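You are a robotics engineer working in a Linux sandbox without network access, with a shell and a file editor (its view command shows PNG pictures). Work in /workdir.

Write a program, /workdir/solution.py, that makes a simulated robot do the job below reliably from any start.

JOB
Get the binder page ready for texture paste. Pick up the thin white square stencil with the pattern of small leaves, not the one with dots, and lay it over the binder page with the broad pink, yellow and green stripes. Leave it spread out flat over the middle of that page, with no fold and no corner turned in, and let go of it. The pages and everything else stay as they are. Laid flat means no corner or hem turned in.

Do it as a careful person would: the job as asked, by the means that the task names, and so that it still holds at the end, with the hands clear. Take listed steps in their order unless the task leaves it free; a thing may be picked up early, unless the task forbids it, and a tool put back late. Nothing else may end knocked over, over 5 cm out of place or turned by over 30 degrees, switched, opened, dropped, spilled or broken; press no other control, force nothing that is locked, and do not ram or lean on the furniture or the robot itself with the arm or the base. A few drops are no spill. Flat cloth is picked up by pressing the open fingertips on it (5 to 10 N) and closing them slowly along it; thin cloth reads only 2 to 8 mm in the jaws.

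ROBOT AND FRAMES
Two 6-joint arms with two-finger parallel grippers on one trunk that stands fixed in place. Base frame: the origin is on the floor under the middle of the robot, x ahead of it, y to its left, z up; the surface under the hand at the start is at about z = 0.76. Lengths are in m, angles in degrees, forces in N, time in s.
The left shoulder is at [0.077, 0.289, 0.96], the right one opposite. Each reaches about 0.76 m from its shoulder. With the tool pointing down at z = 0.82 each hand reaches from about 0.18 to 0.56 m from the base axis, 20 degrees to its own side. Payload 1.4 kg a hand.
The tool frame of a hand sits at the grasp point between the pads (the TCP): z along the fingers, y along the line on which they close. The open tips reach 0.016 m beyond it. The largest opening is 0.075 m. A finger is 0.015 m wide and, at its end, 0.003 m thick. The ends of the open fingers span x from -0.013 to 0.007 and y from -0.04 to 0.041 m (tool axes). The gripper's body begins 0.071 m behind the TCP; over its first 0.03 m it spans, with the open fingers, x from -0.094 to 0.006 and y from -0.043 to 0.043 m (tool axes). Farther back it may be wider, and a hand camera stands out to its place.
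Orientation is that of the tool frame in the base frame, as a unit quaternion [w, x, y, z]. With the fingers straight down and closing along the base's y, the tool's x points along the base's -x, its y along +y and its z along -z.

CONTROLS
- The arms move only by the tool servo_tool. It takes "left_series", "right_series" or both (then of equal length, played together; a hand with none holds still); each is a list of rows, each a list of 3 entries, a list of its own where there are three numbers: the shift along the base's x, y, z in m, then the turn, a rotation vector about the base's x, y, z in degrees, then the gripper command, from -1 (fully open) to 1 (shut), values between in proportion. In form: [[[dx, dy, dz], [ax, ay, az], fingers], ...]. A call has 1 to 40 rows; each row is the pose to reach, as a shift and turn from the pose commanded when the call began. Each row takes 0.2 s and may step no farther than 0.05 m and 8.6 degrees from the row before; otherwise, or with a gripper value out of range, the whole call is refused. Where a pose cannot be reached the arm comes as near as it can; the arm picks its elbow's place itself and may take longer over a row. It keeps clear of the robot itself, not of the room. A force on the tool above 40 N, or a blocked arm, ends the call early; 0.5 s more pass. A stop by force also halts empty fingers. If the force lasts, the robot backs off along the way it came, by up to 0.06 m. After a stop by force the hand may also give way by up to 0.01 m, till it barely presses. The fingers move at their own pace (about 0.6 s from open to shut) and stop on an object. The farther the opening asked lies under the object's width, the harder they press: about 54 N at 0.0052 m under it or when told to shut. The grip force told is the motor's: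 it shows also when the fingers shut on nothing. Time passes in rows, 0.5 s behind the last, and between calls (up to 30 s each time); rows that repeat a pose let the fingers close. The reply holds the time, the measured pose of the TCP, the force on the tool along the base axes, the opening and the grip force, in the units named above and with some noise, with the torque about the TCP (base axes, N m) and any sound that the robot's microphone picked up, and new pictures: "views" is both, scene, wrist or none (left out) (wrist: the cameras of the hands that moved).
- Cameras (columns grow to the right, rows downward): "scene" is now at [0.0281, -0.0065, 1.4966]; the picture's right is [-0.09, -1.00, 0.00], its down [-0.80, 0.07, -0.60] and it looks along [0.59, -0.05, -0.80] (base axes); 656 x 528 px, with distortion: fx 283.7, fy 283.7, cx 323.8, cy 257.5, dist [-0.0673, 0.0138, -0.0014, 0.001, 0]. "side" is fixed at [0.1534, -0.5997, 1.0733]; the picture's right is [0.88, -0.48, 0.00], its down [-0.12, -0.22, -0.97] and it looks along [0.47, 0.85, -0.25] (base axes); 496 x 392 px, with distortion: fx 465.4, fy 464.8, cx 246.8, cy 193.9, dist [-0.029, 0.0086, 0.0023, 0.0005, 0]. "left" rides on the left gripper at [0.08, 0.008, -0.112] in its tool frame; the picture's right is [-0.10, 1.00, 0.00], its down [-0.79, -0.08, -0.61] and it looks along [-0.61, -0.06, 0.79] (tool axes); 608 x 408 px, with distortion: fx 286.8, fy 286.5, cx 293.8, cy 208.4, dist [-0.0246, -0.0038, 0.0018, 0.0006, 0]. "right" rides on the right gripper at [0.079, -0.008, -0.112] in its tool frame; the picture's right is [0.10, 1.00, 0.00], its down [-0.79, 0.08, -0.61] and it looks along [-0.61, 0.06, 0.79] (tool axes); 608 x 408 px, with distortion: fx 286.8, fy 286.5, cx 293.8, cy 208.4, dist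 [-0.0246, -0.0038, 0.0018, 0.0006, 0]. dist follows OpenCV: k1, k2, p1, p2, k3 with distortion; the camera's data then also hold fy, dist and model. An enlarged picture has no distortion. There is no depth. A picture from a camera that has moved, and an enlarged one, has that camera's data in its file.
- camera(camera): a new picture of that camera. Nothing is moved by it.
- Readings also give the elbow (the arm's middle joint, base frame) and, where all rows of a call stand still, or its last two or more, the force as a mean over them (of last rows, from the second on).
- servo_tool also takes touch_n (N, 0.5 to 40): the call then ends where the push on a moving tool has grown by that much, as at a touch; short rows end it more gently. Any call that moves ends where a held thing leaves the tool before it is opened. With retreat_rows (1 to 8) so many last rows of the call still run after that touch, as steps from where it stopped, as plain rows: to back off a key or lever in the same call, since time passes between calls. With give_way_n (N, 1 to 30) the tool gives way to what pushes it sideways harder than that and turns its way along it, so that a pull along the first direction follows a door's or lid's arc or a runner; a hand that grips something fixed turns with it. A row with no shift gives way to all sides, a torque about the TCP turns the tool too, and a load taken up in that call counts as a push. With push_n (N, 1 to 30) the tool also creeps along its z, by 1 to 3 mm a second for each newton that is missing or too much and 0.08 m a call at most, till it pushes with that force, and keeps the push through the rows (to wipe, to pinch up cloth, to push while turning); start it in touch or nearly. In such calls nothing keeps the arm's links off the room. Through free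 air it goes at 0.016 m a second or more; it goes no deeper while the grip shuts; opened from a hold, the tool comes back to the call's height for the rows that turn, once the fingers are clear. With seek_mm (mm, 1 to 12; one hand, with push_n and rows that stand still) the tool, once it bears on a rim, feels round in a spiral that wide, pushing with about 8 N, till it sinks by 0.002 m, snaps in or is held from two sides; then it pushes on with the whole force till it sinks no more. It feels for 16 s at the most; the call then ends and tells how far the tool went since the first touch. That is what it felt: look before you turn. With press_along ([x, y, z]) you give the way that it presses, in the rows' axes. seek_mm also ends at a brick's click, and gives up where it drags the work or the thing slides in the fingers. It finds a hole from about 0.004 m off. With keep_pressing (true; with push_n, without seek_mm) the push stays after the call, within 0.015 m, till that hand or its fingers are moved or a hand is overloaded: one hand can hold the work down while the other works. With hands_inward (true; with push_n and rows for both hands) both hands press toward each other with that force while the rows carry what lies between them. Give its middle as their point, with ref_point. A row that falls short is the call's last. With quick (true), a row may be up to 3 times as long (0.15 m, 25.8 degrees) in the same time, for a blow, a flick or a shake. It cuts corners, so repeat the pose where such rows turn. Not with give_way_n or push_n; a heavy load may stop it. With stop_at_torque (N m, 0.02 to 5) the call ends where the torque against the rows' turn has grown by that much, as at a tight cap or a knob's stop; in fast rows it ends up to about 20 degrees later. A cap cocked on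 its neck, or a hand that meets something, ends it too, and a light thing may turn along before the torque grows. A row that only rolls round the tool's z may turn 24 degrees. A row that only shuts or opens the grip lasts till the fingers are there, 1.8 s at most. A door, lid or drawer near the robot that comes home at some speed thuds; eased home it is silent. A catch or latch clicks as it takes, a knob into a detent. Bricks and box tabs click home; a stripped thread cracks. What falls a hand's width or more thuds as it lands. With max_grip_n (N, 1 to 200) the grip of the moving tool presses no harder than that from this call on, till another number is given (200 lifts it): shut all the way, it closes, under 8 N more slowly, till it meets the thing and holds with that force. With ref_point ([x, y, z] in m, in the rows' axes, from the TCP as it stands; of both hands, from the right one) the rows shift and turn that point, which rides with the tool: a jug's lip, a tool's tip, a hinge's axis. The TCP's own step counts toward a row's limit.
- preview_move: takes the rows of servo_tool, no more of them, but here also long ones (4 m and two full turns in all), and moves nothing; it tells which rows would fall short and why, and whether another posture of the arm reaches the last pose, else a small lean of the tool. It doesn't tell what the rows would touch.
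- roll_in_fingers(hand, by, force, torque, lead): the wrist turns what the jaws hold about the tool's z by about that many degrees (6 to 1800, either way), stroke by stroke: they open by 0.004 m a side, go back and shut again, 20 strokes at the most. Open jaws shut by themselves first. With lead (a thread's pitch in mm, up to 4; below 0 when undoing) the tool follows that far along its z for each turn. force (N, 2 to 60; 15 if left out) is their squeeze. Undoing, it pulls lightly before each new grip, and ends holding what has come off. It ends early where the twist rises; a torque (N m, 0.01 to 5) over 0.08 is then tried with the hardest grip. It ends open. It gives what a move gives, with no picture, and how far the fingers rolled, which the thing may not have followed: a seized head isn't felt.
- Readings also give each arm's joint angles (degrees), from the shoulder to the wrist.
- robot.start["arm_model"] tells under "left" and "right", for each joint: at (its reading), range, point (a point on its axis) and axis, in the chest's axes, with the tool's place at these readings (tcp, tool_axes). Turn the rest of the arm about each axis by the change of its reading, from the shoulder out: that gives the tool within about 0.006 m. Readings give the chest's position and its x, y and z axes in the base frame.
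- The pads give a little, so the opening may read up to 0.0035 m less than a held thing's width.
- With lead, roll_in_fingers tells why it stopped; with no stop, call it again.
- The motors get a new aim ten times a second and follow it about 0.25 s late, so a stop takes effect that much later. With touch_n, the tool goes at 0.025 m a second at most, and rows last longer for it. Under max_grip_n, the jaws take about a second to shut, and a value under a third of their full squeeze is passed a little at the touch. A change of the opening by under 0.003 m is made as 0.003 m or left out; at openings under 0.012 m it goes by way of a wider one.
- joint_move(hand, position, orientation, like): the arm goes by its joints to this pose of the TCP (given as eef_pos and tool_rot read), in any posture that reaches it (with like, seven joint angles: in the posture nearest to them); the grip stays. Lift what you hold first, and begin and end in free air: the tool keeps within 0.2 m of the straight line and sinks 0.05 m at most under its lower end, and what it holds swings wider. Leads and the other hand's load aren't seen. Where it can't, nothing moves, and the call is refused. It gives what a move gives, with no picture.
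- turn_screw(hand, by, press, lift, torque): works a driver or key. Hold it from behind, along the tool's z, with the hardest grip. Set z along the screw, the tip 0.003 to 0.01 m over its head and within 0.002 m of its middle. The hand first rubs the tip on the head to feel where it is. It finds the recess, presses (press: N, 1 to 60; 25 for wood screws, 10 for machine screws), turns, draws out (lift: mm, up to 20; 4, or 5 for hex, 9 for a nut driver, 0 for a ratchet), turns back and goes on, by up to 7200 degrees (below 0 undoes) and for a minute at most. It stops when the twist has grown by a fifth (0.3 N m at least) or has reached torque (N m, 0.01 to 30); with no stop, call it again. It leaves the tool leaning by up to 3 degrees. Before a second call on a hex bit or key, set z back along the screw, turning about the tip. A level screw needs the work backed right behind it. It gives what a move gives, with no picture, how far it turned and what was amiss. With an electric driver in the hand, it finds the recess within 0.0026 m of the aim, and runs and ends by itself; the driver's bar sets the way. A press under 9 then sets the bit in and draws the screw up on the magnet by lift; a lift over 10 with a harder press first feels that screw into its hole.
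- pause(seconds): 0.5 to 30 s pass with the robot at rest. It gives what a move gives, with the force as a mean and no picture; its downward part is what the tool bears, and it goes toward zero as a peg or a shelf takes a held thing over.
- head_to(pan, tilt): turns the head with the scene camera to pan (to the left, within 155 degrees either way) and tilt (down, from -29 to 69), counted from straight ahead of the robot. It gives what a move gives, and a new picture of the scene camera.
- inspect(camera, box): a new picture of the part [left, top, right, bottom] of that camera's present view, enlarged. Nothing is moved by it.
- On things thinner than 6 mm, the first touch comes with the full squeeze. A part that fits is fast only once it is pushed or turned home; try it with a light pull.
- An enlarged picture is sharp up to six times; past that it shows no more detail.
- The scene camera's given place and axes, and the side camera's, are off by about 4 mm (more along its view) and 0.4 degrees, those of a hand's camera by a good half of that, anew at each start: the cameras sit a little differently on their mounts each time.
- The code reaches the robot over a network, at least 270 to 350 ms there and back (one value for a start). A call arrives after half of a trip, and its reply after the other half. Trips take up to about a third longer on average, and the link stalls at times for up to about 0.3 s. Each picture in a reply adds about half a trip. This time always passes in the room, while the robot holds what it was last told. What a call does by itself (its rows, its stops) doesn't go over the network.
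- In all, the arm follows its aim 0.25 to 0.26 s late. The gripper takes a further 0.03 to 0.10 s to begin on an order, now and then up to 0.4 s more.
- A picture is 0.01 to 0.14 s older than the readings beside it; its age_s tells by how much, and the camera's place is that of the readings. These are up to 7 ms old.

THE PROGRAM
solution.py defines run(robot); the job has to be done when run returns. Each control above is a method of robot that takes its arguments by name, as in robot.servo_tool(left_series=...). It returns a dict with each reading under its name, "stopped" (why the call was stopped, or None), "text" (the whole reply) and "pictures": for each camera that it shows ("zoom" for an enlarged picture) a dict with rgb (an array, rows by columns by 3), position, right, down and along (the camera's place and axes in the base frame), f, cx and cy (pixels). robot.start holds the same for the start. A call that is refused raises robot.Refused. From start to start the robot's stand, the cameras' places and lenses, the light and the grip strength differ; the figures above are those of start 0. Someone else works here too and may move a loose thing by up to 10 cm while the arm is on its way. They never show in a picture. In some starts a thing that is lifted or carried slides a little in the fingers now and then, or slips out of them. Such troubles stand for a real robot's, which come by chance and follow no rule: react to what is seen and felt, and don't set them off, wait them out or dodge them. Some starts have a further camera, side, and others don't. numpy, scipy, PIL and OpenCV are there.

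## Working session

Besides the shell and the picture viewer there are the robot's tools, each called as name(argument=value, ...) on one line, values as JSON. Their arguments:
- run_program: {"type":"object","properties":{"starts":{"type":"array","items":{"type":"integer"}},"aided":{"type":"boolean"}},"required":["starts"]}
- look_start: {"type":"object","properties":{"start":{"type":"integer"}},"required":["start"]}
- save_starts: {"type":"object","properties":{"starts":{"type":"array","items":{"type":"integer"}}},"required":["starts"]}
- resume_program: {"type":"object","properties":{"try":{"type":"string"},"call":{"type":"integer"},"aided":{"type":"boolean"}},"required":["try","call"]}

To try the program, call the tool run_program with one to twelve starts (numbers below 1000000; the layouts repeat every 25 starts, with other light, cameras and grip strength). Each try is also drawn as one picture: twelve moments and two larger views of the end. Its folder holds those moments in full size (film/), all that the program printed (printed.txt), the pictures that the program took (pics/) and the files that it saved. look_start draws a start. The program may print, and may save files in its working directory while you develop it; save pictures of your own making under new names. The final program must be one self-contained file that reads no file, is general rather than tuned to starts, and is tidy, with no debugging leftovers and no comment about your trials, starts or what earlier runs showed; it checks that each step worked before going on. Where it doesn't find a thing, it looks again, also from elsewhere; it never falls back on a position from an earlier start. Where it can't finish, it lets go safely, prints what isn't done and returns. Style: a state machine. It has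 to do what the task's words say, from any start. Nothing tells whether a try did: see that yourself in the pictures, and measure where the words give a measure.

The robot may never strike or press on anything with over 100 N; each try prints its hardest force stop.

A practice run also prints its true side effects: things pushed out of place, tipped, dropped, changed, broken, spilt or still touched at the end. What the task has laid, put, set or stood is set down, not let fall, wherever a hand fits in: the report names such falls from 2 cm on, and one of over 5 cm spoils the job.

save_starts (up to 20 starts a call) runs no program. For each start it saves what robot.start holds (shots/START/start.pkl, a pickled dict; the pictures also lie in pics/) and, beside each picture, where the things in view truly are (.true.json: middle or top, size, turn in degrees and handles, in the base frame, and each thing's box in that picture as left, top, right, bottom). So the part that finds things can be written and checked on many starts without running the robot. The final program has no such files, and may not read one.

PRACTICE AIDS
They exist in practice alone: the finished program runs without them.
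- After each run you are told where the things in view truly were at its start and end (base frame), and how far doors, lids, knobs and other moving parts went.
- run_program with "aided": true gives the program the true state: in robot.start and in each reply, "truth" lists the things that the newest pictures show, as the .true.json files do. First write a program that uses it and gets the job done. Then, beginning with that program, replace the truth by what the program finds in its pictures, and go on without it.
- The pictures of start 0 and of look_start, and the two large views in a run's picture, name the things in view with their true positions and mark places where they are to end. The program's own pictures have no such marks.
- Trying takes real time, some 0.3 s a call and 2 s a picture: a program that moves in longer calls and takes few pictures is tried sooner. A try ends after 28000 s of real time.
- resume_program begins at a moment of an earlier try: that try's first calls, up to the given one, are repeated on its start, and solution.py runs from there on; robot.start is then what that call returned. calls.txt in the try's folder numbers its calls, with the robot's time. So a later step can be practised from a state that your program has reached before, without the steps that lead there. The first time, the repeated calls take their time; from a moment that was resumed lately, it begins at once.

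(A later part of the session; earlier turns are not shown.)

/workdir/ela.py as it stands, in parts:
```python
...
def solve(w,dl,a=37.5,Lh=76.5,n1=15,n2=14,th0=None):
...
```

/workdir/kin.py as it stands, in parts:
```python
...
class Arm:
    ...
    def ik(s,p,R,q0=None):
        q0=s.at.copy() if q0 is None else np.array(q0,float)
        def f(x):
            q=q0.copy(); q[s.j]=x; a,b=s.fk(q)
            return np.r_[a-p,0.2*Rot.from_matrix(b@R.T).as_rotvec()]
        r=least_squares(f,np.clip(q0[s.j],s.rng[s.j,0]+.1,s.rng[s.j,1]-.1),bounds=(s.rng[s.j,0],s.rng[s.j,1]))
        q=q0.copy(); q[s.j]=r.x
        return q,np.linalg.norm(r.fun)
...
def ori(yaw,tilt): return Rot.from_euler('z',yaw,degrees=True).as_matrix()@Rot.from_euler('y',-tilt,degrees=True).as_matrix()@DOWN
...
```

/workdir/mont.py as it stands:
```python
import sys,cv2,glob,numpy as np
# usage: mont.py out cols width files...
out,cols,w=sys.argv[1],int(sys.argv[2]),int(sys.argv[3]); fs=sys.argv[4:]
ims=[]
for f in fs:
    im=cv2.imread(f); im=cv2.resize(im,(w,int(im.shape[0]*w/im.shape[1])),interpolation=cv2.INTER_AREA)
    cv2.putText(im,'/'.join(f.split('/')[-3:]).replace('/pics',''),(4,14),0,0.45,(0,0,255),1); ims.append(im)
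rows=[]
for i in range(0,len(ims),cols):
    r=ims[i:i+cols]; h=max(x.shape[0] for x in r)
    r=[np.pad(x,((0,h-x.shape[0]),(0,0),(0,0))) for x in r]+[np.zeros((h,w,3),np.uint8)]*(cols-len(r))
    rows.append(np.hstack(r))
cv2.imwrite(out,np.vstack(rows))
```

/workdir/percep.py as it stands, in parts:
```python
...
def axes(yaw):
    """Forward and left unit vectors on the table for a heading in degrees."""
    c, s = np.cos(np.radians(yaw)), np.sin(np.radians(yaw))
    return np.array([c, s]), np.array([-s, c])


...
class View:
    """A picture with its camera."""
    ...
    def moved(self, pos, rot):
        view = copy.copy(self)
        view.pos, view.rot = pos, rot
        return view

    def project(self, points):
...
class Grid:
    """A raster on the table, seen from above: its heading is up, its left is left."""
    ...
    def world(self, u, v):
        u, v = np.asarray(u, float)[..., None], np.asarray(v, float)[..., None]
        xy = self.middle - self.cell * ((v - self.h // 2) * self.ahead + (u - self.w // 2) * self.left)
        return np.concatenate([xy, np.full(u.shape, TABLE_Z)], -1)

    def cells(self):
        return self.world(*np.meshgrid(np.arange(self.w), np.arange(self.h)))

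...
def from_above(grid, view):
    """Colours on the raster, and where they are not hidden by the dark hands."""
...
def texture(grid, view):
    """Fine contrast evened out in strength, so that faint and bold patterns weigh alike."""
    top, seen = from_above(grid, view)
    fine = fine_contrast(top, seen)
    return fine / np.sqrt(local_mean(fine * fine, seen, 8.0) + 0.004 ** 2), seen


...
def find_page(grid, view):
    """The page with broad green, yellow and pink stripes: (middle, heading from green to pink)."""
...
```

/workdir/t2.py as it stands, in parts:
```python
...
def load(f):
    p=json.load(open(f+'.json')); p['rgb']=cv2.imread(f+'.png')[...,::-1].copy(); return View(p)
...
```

View /workdir/v/a.png

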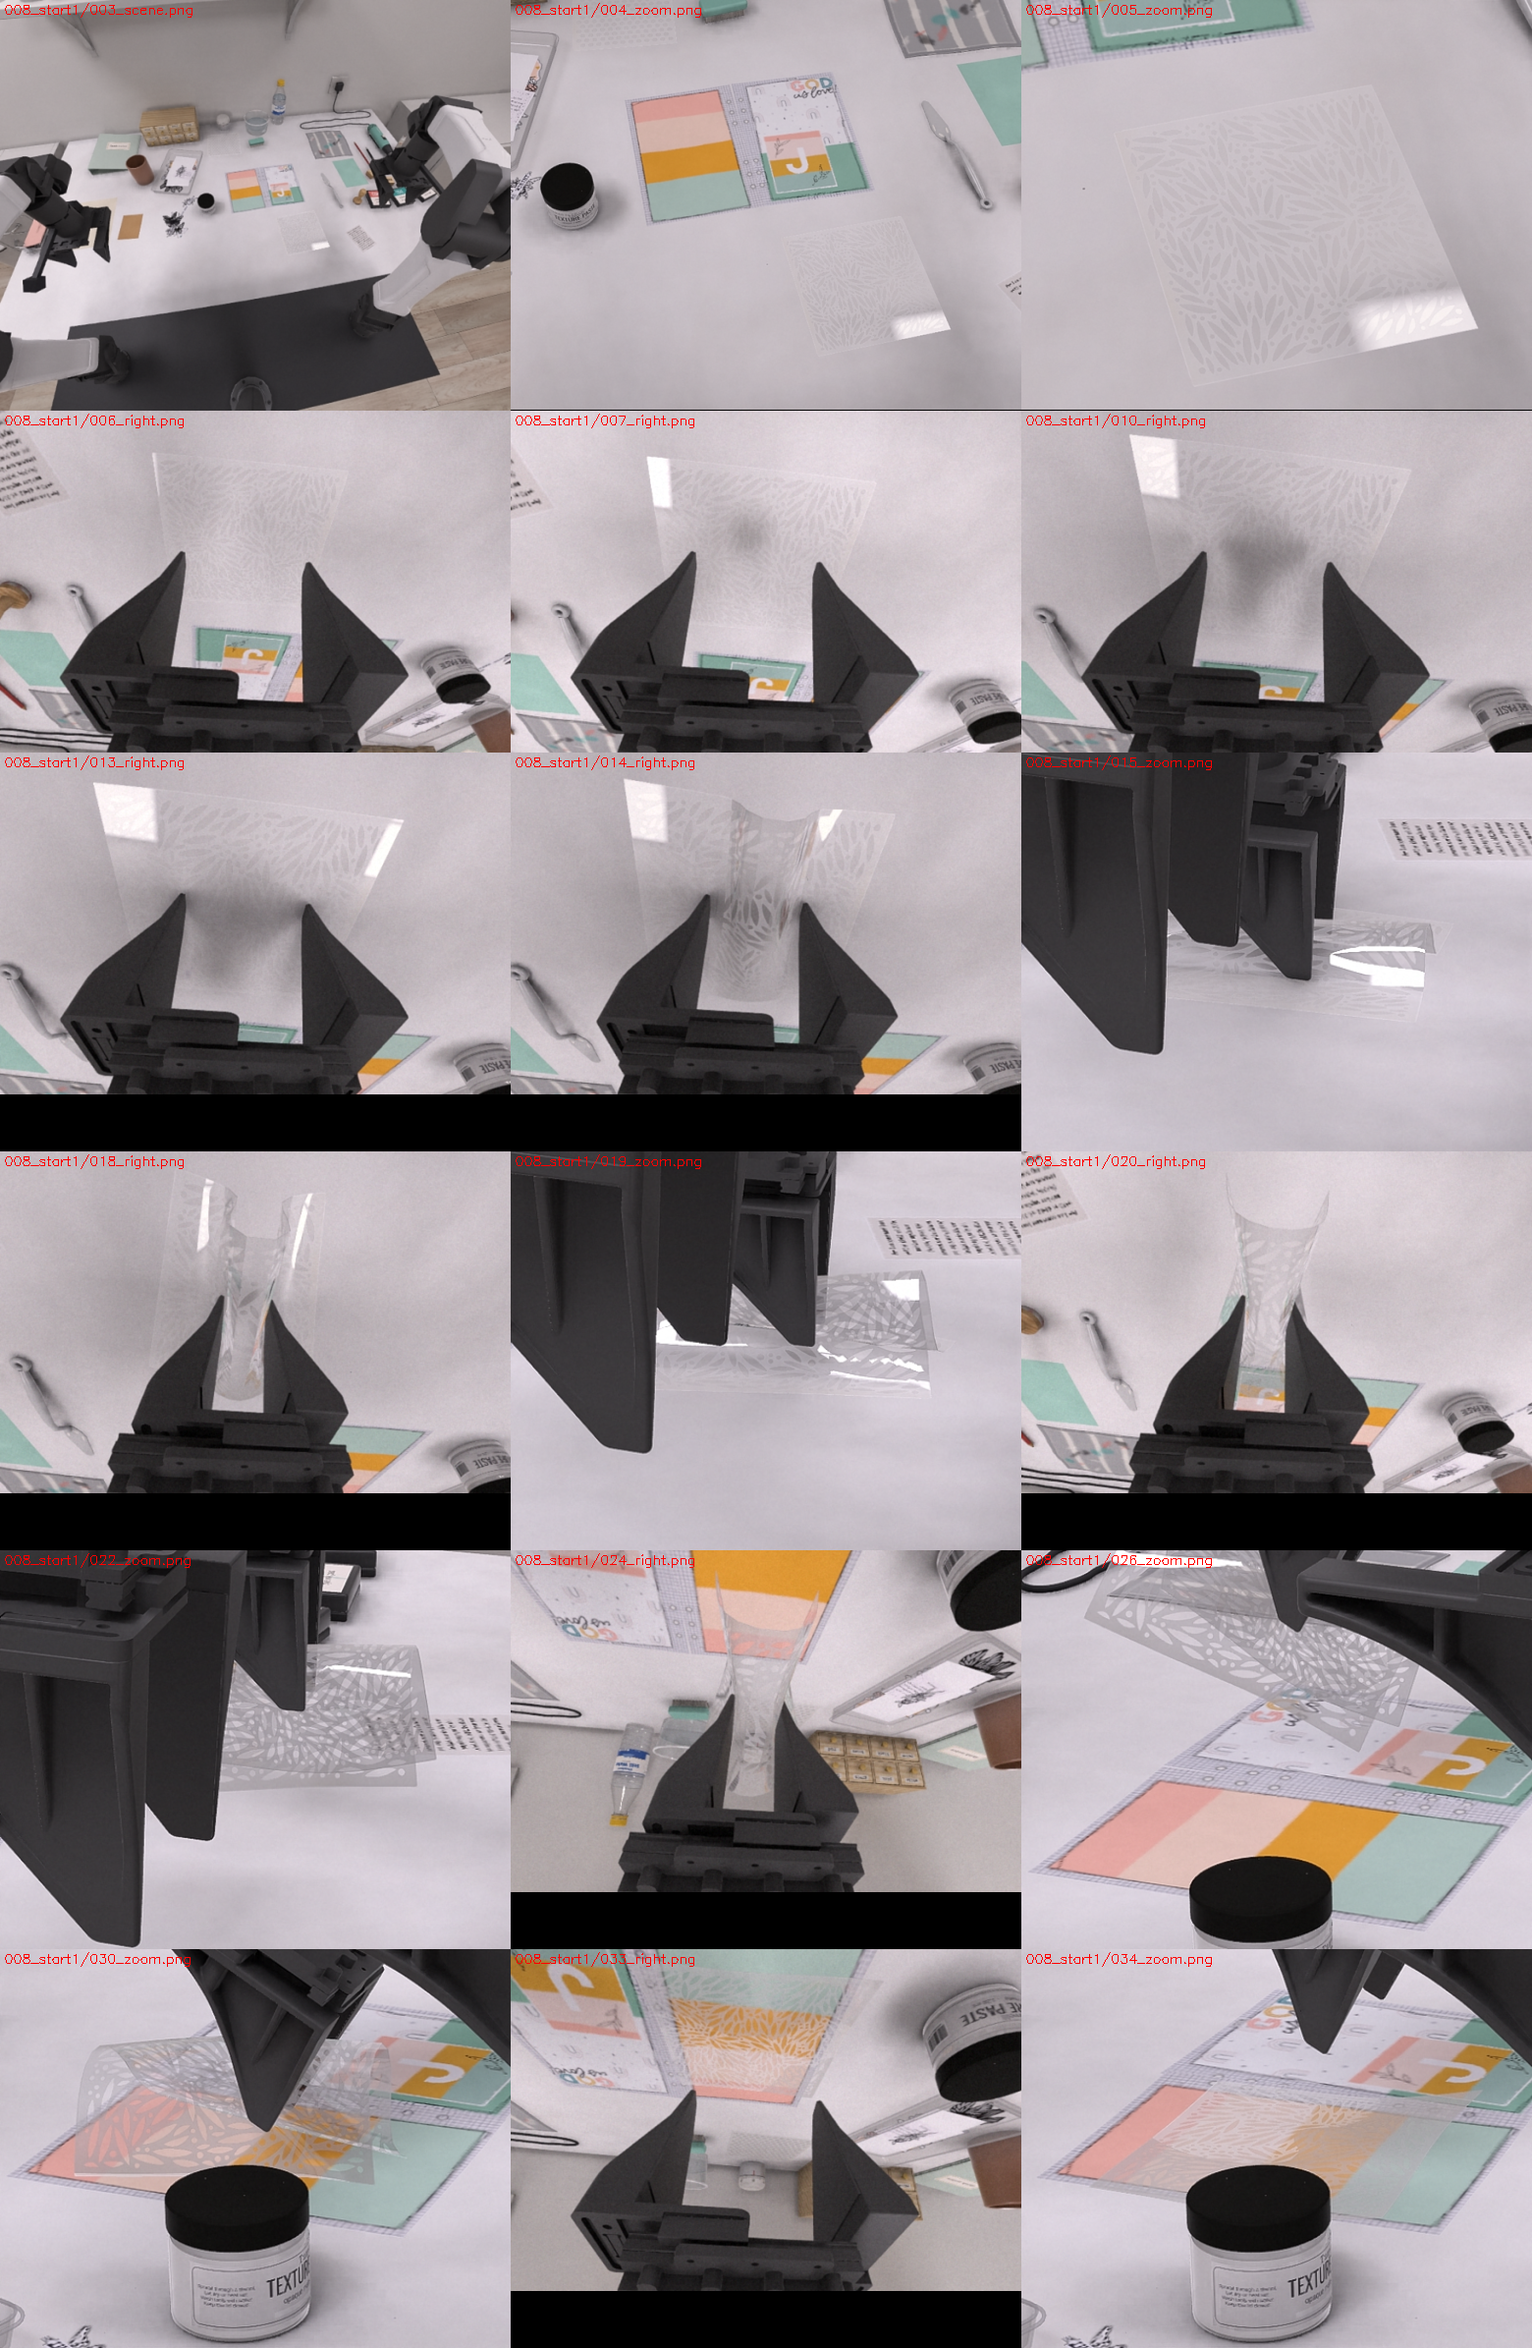

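```bash
cd /workdir && python3 ela.py | cut -c1-130; cat kin.py | head -40; python3 - <<'E'
import pickle,numpy as np
log=pickle.load(open('runs/008_start1/log.pkl','rb'))
s=log[0][1]
for t in s['truth']+log[3][1]['truth']:
    if 'spot' in t['name'].split()[0] and 'page' in t['name'] or 'striped' in t['name']: print(t)
print(s['arm_model']['right'])
print([k for k in s])
for i,(t,r) in enumerate(log):
    if r.get('stopped'): print(i,r['stopped'])
E
```

```text
rows: gap; cols: rise;  crest curvature/foot curvature (1/m) / friction angle needed
              1          2          4          6          9         12         16         20         25         30         38
  64  54/ 50/36  50/ 43/42  46/ 35/46  44/ 29/48  42/ 25/47  41/ 21/46  39/ 16/45  37/ 11/43  34/  4/44  33/  0/45  33/  0/45
  61  62/ 58/29  58/ 50/35  54/ 41/40  51/ 35/42  48/ 29/42  47/ 26/41  45/ 21/39  43/ 16/38  40/  9/37  38/  0/39  38/  0/40
  58  70/ 65/23  65/ 57/30  60/ 47/35  57/ 40/37  54/ 33/38  53/ 30/36  51/ 25/35  49/ 20/33  46/ 13/31  43/  5/31  42/  0/34
  55  77/ 72/19  72/ 63/25  66/ 53/30  63/ 45/32  60/ 37/34  58/ 33/32  56/ 29/30  54/ 24/28  51/ 17/26  49/  9/25  46/  0/29
  52  83/ 78/16  78/ 70/21  73/ 58/25  69/ 50/28  65/ 42/29  63/ 37/28  61/ 32/26  59/ 27/24  56/ 20/22  54/ 12/20  49/  0/24
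  49  90/ 84/13  85/ 76/17  78/ 63/21  74/ 55/24  70/ 46/25  68/ 40/25  66/ 35/23  64/ 30/20  61/ 23/17  58/ 15/15  53/  0/20
  46  96/ 90/10  91/ 81/13  84/ 68/18  80/ 59/20  75/ 50/21  73/ 43/21  71/ 38/19  69/ 33/17  66/ 26/14  63/ 19/10  57/  0/16
  43 102/ 96/ 8  97/ 87/10  90/ 73/14  85/ 64/16  80/ 54/18  77/ 46/18  75/ 41/16  73/ 36/13  71/ 29/10  68/ 21/ 6  60/  1/ 9
  40 108/102/ 5 102/ 92/ 8  95/ 78/11  90/ 68/13  85/ 57/14  82/ 49/15  80/ 44/13  78/ 39/10  75/ 32/ 6  72/ 24/ 3  65/  4/-2
  37 114/108/ 3 108/ 98/ 5 101/ 83/ 8  95/ 72/ 9  90/ 61/11  87/ 53/11  84/ 47/ 9  82/ 41/ 7  79/ 35/ 3  76/ 27/-1  69/  7/-10
  34 120/114/ 1 114/103/ 3 106/ 88/ 5 101/ 77/ 6  95/ 65/ 7  91/ 56/ 8  89/ 49/ 6  86/ 44/ 4  84/ 37/-0  81/ 29/-5  74/ 10/-18
  31 126/120/-0 120/108/ 1 111/ 92/ 2 106/ 81/ 3 100/ 68/ 4  96/ 59/ 5  93/ 52/ 4  91/ 46/ 1  88/ 39/-3  85/ 31/-8  78/ 12/-24
  28 132/126/-2 126/114/-1 117/ 97/-0 111/ 85/ 1 105/ 72/ 1 101/ 62/ 2  97/ 54/ 1  95/ 49/-2  92/ 42/-6  89/ 34/-11  82/ 14/-31
import numpy as np, pickle
from scipy.spatial.transform import Rotation as Rot
from scipy.optimize import least_squares
class Arm:
    def __init__(s,m,chest=(0,0,0.96)):
        s.at=np.array(m['at']); s.rng=np.array(m['range']); s.pt=np.array(m['point'])+chest; s.ax=np.array(m['axis'])
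        s.tcp=np.array(m['tcp'])+chest; s.R=np.array(m['tool_axes']).T
        s.j=[i for i in range(7) if s.rng[i,1]>s.rng[i,0]]
    def fk(s,q):
        R=np.eye(3); t=np.zeros(3)
        for i in s.j:
            r=Rot.from_rotvec(s.ax[i]/np.linalg.norm(s.ax[i])*np.radians(q[i]-s.at[i])).as_matrix()
            t=t+R@(s.pt[i]-r@s.pt[i]); R=R@r
        return R@s.tcp+t, R@s.R
    def ik(s,p,R,q0=None):
        q0=s.at.copy() if q0 is None else np.array(q0,float)
        def f(x):
            q=q0.copy(); q[s.j]=x; a,b=s.fk(q)
            return np.r_[a-p,0.2*Rot.from_matrix(b@R.T).as_rotvec()]
        r=least_squares(f,np.clip(q0[s.j],s.rng[s.j,0]+.1,s.rng[s.j,1]-.1),bounds=(s.rng[s.j,0],s.rng[s.j,1]))
        q=q0.copy(); q[s.j]=r.x
        return q,np.linalg.norm(r.fun)
DOWN=np.diag([-1.,1,-1])
def ori(yaw,tilt): return Rot.from_euler('z',yaw,degrees=True).as_matrix()@Rot.from_euler('y',-tilt,degrees=True).as_matrix()@DOWN
if __name__=='__main__':
    d=pickle.load(open('shots/0/start.pkl','rb'))
    A=Arm(d['arm_model']['right'])
    np.set_printoptions(precision=1,suppress=True)
    for p in [(0.32,-0.15),(0.38,-0.15),(0.32,-0.25),(0.54,0.016),(0.54,-0.03),(0.54,-0.084),(0.57,0.016),(0.602,0.016),(0.602,-0.084)]:
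        for yaw in (0,30):
          for tilt in (0,10,20,30,40):
            q,e=A.ik(np.array([*p,0.776]),ori(yaw,tilt))
            print(p,yaw,tilt,q,'%.4f'%e)
{'name': 'spot of the striped binder page', 'top': [0.602, -0.084, 0.76], 'size': [0.148, 0.21], 'yaw': -90.0}
{'name': 'spot of the striped binder page', 'top': [0.602, -0.084, 0.76], 'size': [0.148, 0.21], 'yaw': -90.0}
{'at': [17.18, 14.84, 0.0, 90.02, 75.12, 89.56, 17.22], 'range': [[-148.0, 173.0], [-88.0, 118.0], [0.0, 0.0], [2.0, 175.0], [-88.0, 88.0], [2.0, 178.0], [-118.0, 118.0]], 'point': [[0.06, -0.3, -0.0409], [0.0791, -0.2941, 0.0], [0.0791, -0.2941, 0.0], [0.1437, -0.2741, 0.2552], [0.3846, -0.1996, 0.2504], [0.4224, -0.188, 0.1764], [0.3846, -0.1994, 0.1411]], 'axis': [[0.0, 0.0, 1.0], [-0.2953, 0.9554, 0.0], [0.0, 0.0, 0.0], [-0.2953, 0.9554, 0.0], [-0.2953, 0.9554, 0.0], [-0.9554, -0.2953, -0.0003], [-0.0019, 0.0074, -1.0]], 'slides': [False, False, False, False, False, False, False], 'tcp': [0.3403, -0.1984, 0.0102], 'tool_axes': [[-1.0, 0.0008, 0.0019], [0.0008, 1.0, 0.0074], [-0.0019, 0.0074, -1.0]]}
['stopped', 'text', 'clock', 'left_eef_pos', 'left_tool_rot', 'left_ft_force', 'left_moment', 'left_gripper_width', 'left_grip_force', 'left_joint angles', 'left_elbow', 'right_eef_pos', 'right_tool_rot', 'right_ft_force', 'right_moment', 'right_gripper_width', 'right_grip_force', 'right_joint angles', 'right_elbow', 'chest position', 'chest axes', 'head pan, tilt', 'truth', 'pictures', 'arm_model']
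10 stopped in row 6 (right hand): the force on the tool changed by as much as was asked; the commanded pose now lies on the row's line, as far along as the tool got
```

```bash
cd /workdir && cat > t3.py <<'E'
from kin import *
d=pickle.load(open('shots/0/start.pkl','rb')); A=Arm(d['arm_model']['right'])
sh=np.array([0.06,-0.3])
np.set_printoptions(precision=1,suppress=True)
# max horizontal reach from shoulder axis by tilt, bearing, height
for z in (0.776,0.80,0.86,0.92):
  for brg in (0,20,32):
    row=[]
    for tilt in (0,10,20,25,30,33,36,40):
        q=None; r=0.40
        while r<0.75:
            p=np.r_[sh+r*np.array([np.cos(np.radians(brg)),np.sin(np.radians(brg))]),z]
            q,e=A.ik(p,ori(2,tilt),q)
            if e>0.0005: break
            r+=0.005
        row.append('%.3f'%(r-0.005))
    print(z,brg,*row)
for p in [(0.56,0.016),(0.56,-0.084)]:
    for t in (30,33,36): print(p,t,np.hypot(*(p-sh)).round(3),A.ik(np.r_[p,0.80],ori(2,t)))
E
python3 t3.py
```

```text
0.776 0 0.485 0.530 0.570 0.595 0.615 0.625 0.640 0.655
0.776 20 0.490 0.530 0.570 0.590 0.610 0.620 0.635 0.650
0.776 32 0.495 0.530 0.565 0.585 0.605 0.615 0.625 0.640
0.8 0 0.485 0.525 0.570 0.590 0.610 0.625 0.635 0.655
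0.8 20 0.485 0.525 0.565 0.585 0.610 0.620 0.630 0.645
0.8 32 0.490 0.525 0.565 0.580 0.600 0.610 0.620 0.635
0.86 0 0.470 0.510 0.555 0.580 0.600 0.615 0.625 0.645
0.86 20 0.470 0.510 0.555 0.575 0.595 0.610 0.620 0.635
0.86 32 0.475 0.515 0.550 0.570 0.590 0.600 0.610 0.625
0.92 0 0.440 0.490 0.535 0.555 0.580 0.595 0.610 0.625
0.92 20 0.440 0.490 0.535 0.555 0.575 0.590 0.600 0.620
0.92 32 0.445 0.490 0.530 0.550 0.570 0.580 0.590 0.610
(0.56, 0.016) 30 0.591 (array([ 34.6,  70.5,   0. ,  36.7,  46.8, 105.7,  29. ]), np.float64(3.7209677174398616e-12))
(0.56, 0.016) 33 0.591 (array([ 35.1,  66. ,   0. ,  46.6,  38.8, 107.3,  28.7]), np.float64(2.0212523135988748e-08))
(0.56, 0.016) 36 0.591 (array([ 35.6,  62.8,   0. ,  54.1,  32. , 109. ,  28.3]), np.float64(1.183866230804165e-12))
(0.56, -0.084) 30 0.545 (array([ 25.2,  53.2,   0. ,  70.7,  28.2, 101.4,  20.4]), np.float64(1.4613342149243457e-10))
(0.56, -0.084) 33 0.545 (array([ 25.6,  51. ,   0. ,  75.9,  22.4, 102.6,  20.1]), np.float64(1.0713435374981786e-08))
(0.56, -0.084) 36 0.545 (array([ 26. ,  49.1,   0. ,  80.6,  16.7, 103.9,  19.8]), np.float64(8.740632505987727e-14))
```

```bash
cd /workdir && cat > lm.py <<'E'


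def match_patches(known, known_mask, image, image_mask, half, reach, step):
    """Where patches of a known pattern show in an image, as (cells in known, cells in image)."""
    padded = cv2.copyMakeBorder(image, *[reach] * 4, cv2.BORDER_CONSTANT, value=0)
    pairs = []
    for v in range(half, known.shape[0] - half, step):
        for u in range(half, known.shape[1] - half, step):
            patch = np.s_[v - half:v + half + 1, u - half:u + half + 1]
            if known_mask[patch].mean() < 0.95 or not image_mask[v, u] or known[patch].std() < 0.55:
                continue
            around = padded[v - half:v + half + 2 * reach + 1, u - half:u + half + 2 * reach + 1]
            likeness = cv2.matchTemplate(around, known[patch], cv2.TM_CCOEFF_NORMED)
            _, best, _, (i, j) = cv2.minMaxLoc(likeness)
            if best < 0.45 or min(i, j) < 2 or max(i, j) > 2 * reach - 2:
                continue
            q = likeness[j - 1:j + 2, i - 1:i + 2]
            cross = (q[0, 0] + q[2, 2] - q[0, 2] - q[2, 0]) / 4
            bend = -np.array([[np.diff(q[1], 2)[0], cross], [cross, np.diff(q[:, 1], 2)[0]]])
            weak, strong = np.linalg.eigvalsh(bend)
            if weak > 0.12 * strong:
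                du, dv = np.linalg.solve(bend, [(q[1, 2] - q[1, 0]) / 2, (q[2, 1] - q[0, 1]) / 2])
                pairs.append([u, v, u + i - reach + du, v + j - reach + dv])
    pairs = np.reshape(pairs, (-1, 4))
    return pairs[:, :2], pairs[:, 2:]


class Landmark:
    """A flat thing on the table, known by its pose and its pattern."""

    def __init__(self, view, middle, yaw, length, width):
        self.middle, self.yaw = np.array(middle), yaw
        self.grid = Grid(middle, length / 2 + 0.045, width / 2 + 0.045, yaw)
        self.pattern, seen = texture(self.grid, view)
        local = self.local(self.grid.cells())
        self.mask = seen & (abs(local[..., 0]) < length / 2 + 0.006) & (abs(local[..., 1]) < width / 2 + 0.006)

    def local(self, points):
        """Points as (ahead, left) of the thing's middle."""
        return (points[..., :2] - self.middle) @ np.transpose(axes(self.yaw))

    def match(self, view, half, reach, step):
        return match_patches(self.pattern, self.mask, *texture(self.grid, view), half, reach, step)

    def sight(self, view):
        """The view with the camera pose that makes it agree with the thing, or None."""
        def posed(x):
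            return view.moved(view.pos + x[:3], Rotation.from_rotvec(x[3:]).as_matrix() @ view.rot)

        x = np.zeros(6)
        for half, reach, step, slack in ((12, 36, 8, 3.0), (12, 10, 7, 1.5), (10, 5, 6, 1.0)):
            known, shown = self.match(posed(x), half, reach, step)
            if len(known) < 12:
                return None
            fits = cv2.findHomography(known, shown, cv2.RANSAC, slack)[1].ravel() > 0
            if fits.sum() < 12:
                return None
            points = self.grid.world(*known[fits].T)
            pixels = posed(x).project(self.grid.world(*shown[fits].T))
            x = least_squares(lambda x: np.r_[(posed(x).project(points) - pixels).ravel(), x[:3] / 0.03, x[3:] / 0.15],
                              x, loss="soft_l1", f_scale=0.7, x_scale=[0.01] * 3 + [0.03] * 3).x
            print('     ',len(known),fits.sum(),x.round(4))
        return posed(x)
E
cat percep.py lm.py > pl.py; cat > t4.py <<'E'
from pl import *
import pickle,time
np.set_printoptions(precision=4,suppress=True)
import vis
for d in ['008_start0','008_start1','008_start2']:
    log=pickle.load(open(f'runs/{d}/log.pkl','rb')); T={t['name']:t for t in log[0][1]['truth']+log[3][1]['truth']}
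    z1=View(log[4][1]['pictures']['zoom'])
    pg=np.array(T['spot of the striped binder page']['top'][:2])
    p=find_page(Grid(pg,0.2,0.2),z1); L=Landmark(z1,p[0],p[1],0.21,0.148)
    ims=[np.dstack([np.clip(128+50*L.pattern*L.mask,0,255)]*3)]
    for i,(t,r) in enumerate(log):
        if t in('carry','up') and 'right' in r.get('pictures',{}):
            v=View(r['pictures']['right']); t0=time.time(); w=L.sight(v); print(d,i,t,w and w.pos-v.pos,time.time()-t0)
            ims+=[from_above(L.grid,w or v)[0],np.dstack([np.clip(128+50*texture(L.grid,w or v)[0],0,255)]*3)]
    cv2.imwrite(f'v/{d}.png',np.hstack(ims[:5])[...,::-1].astype(np.uint8))
E
python3 t4.py; python3 mont.py v/a.png 1 1400 v/008_start?.png
```

```text
008_start0 20 carry None 0.08852386474609375
008_start0 26 up None 0.09116125106811523
      68 46 [-0.0156 -0.0027 -0.0028  0.0099 -0.0195 -0.0239]
      73 70 [-0.0158 -0.0024 -0.003   0.0087 -0.0205 -0.0242]
      80 74 [-0.0157 -0.0029 -0.0033  0.0101 -0.021  -0.0235]
008_start1 20 carry [-0.0157 -0.0029 -0.0033] 0.25374579429626465
      69 15 [-0.0098 -0.0024 -0.0061  0.0396 -0.0167 -0.0188]
      88 60 [-0.0116  0.0054 -0.0045  0.0153 -0.0194 -0.0379]
      85 67 [-0.0117  0.006  -0.0052  0.0115 -0.0217 -0.0383]
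008_start1 26 up [-0.0117  0.006  -0.0052] 0.3403291702270508
      73 54 [-0.0023 -0.0118 -0.001  -0.0125  0.0107  0.02  ]
      115 107 [-0.0027 -0.012  -0.0007 -0.0118  0.0106  0.0207]
      118 109 [-0.0026 -0.0119 -0.0009 -0.0121  0.0102  0.0205]
008_start2 20 carry [-0.0026 -0.0119 -0.0009] 0.27904629707336426
      93 33 [ 0.0045  0.0182 -0.0025 -0.0135  0.0132 -0.0697]
      89 63 [ 0.0039  0.0179 -0.0018 -0.0104  0.0139 -0.0694]
      99 67 [ 0.0039  0.0178 -0.0017 -0.0101  0.0141 -0.0693]
008_start2 26 up [ 0.0039  0.0178 -0.0017] 0.32343149185180664
```

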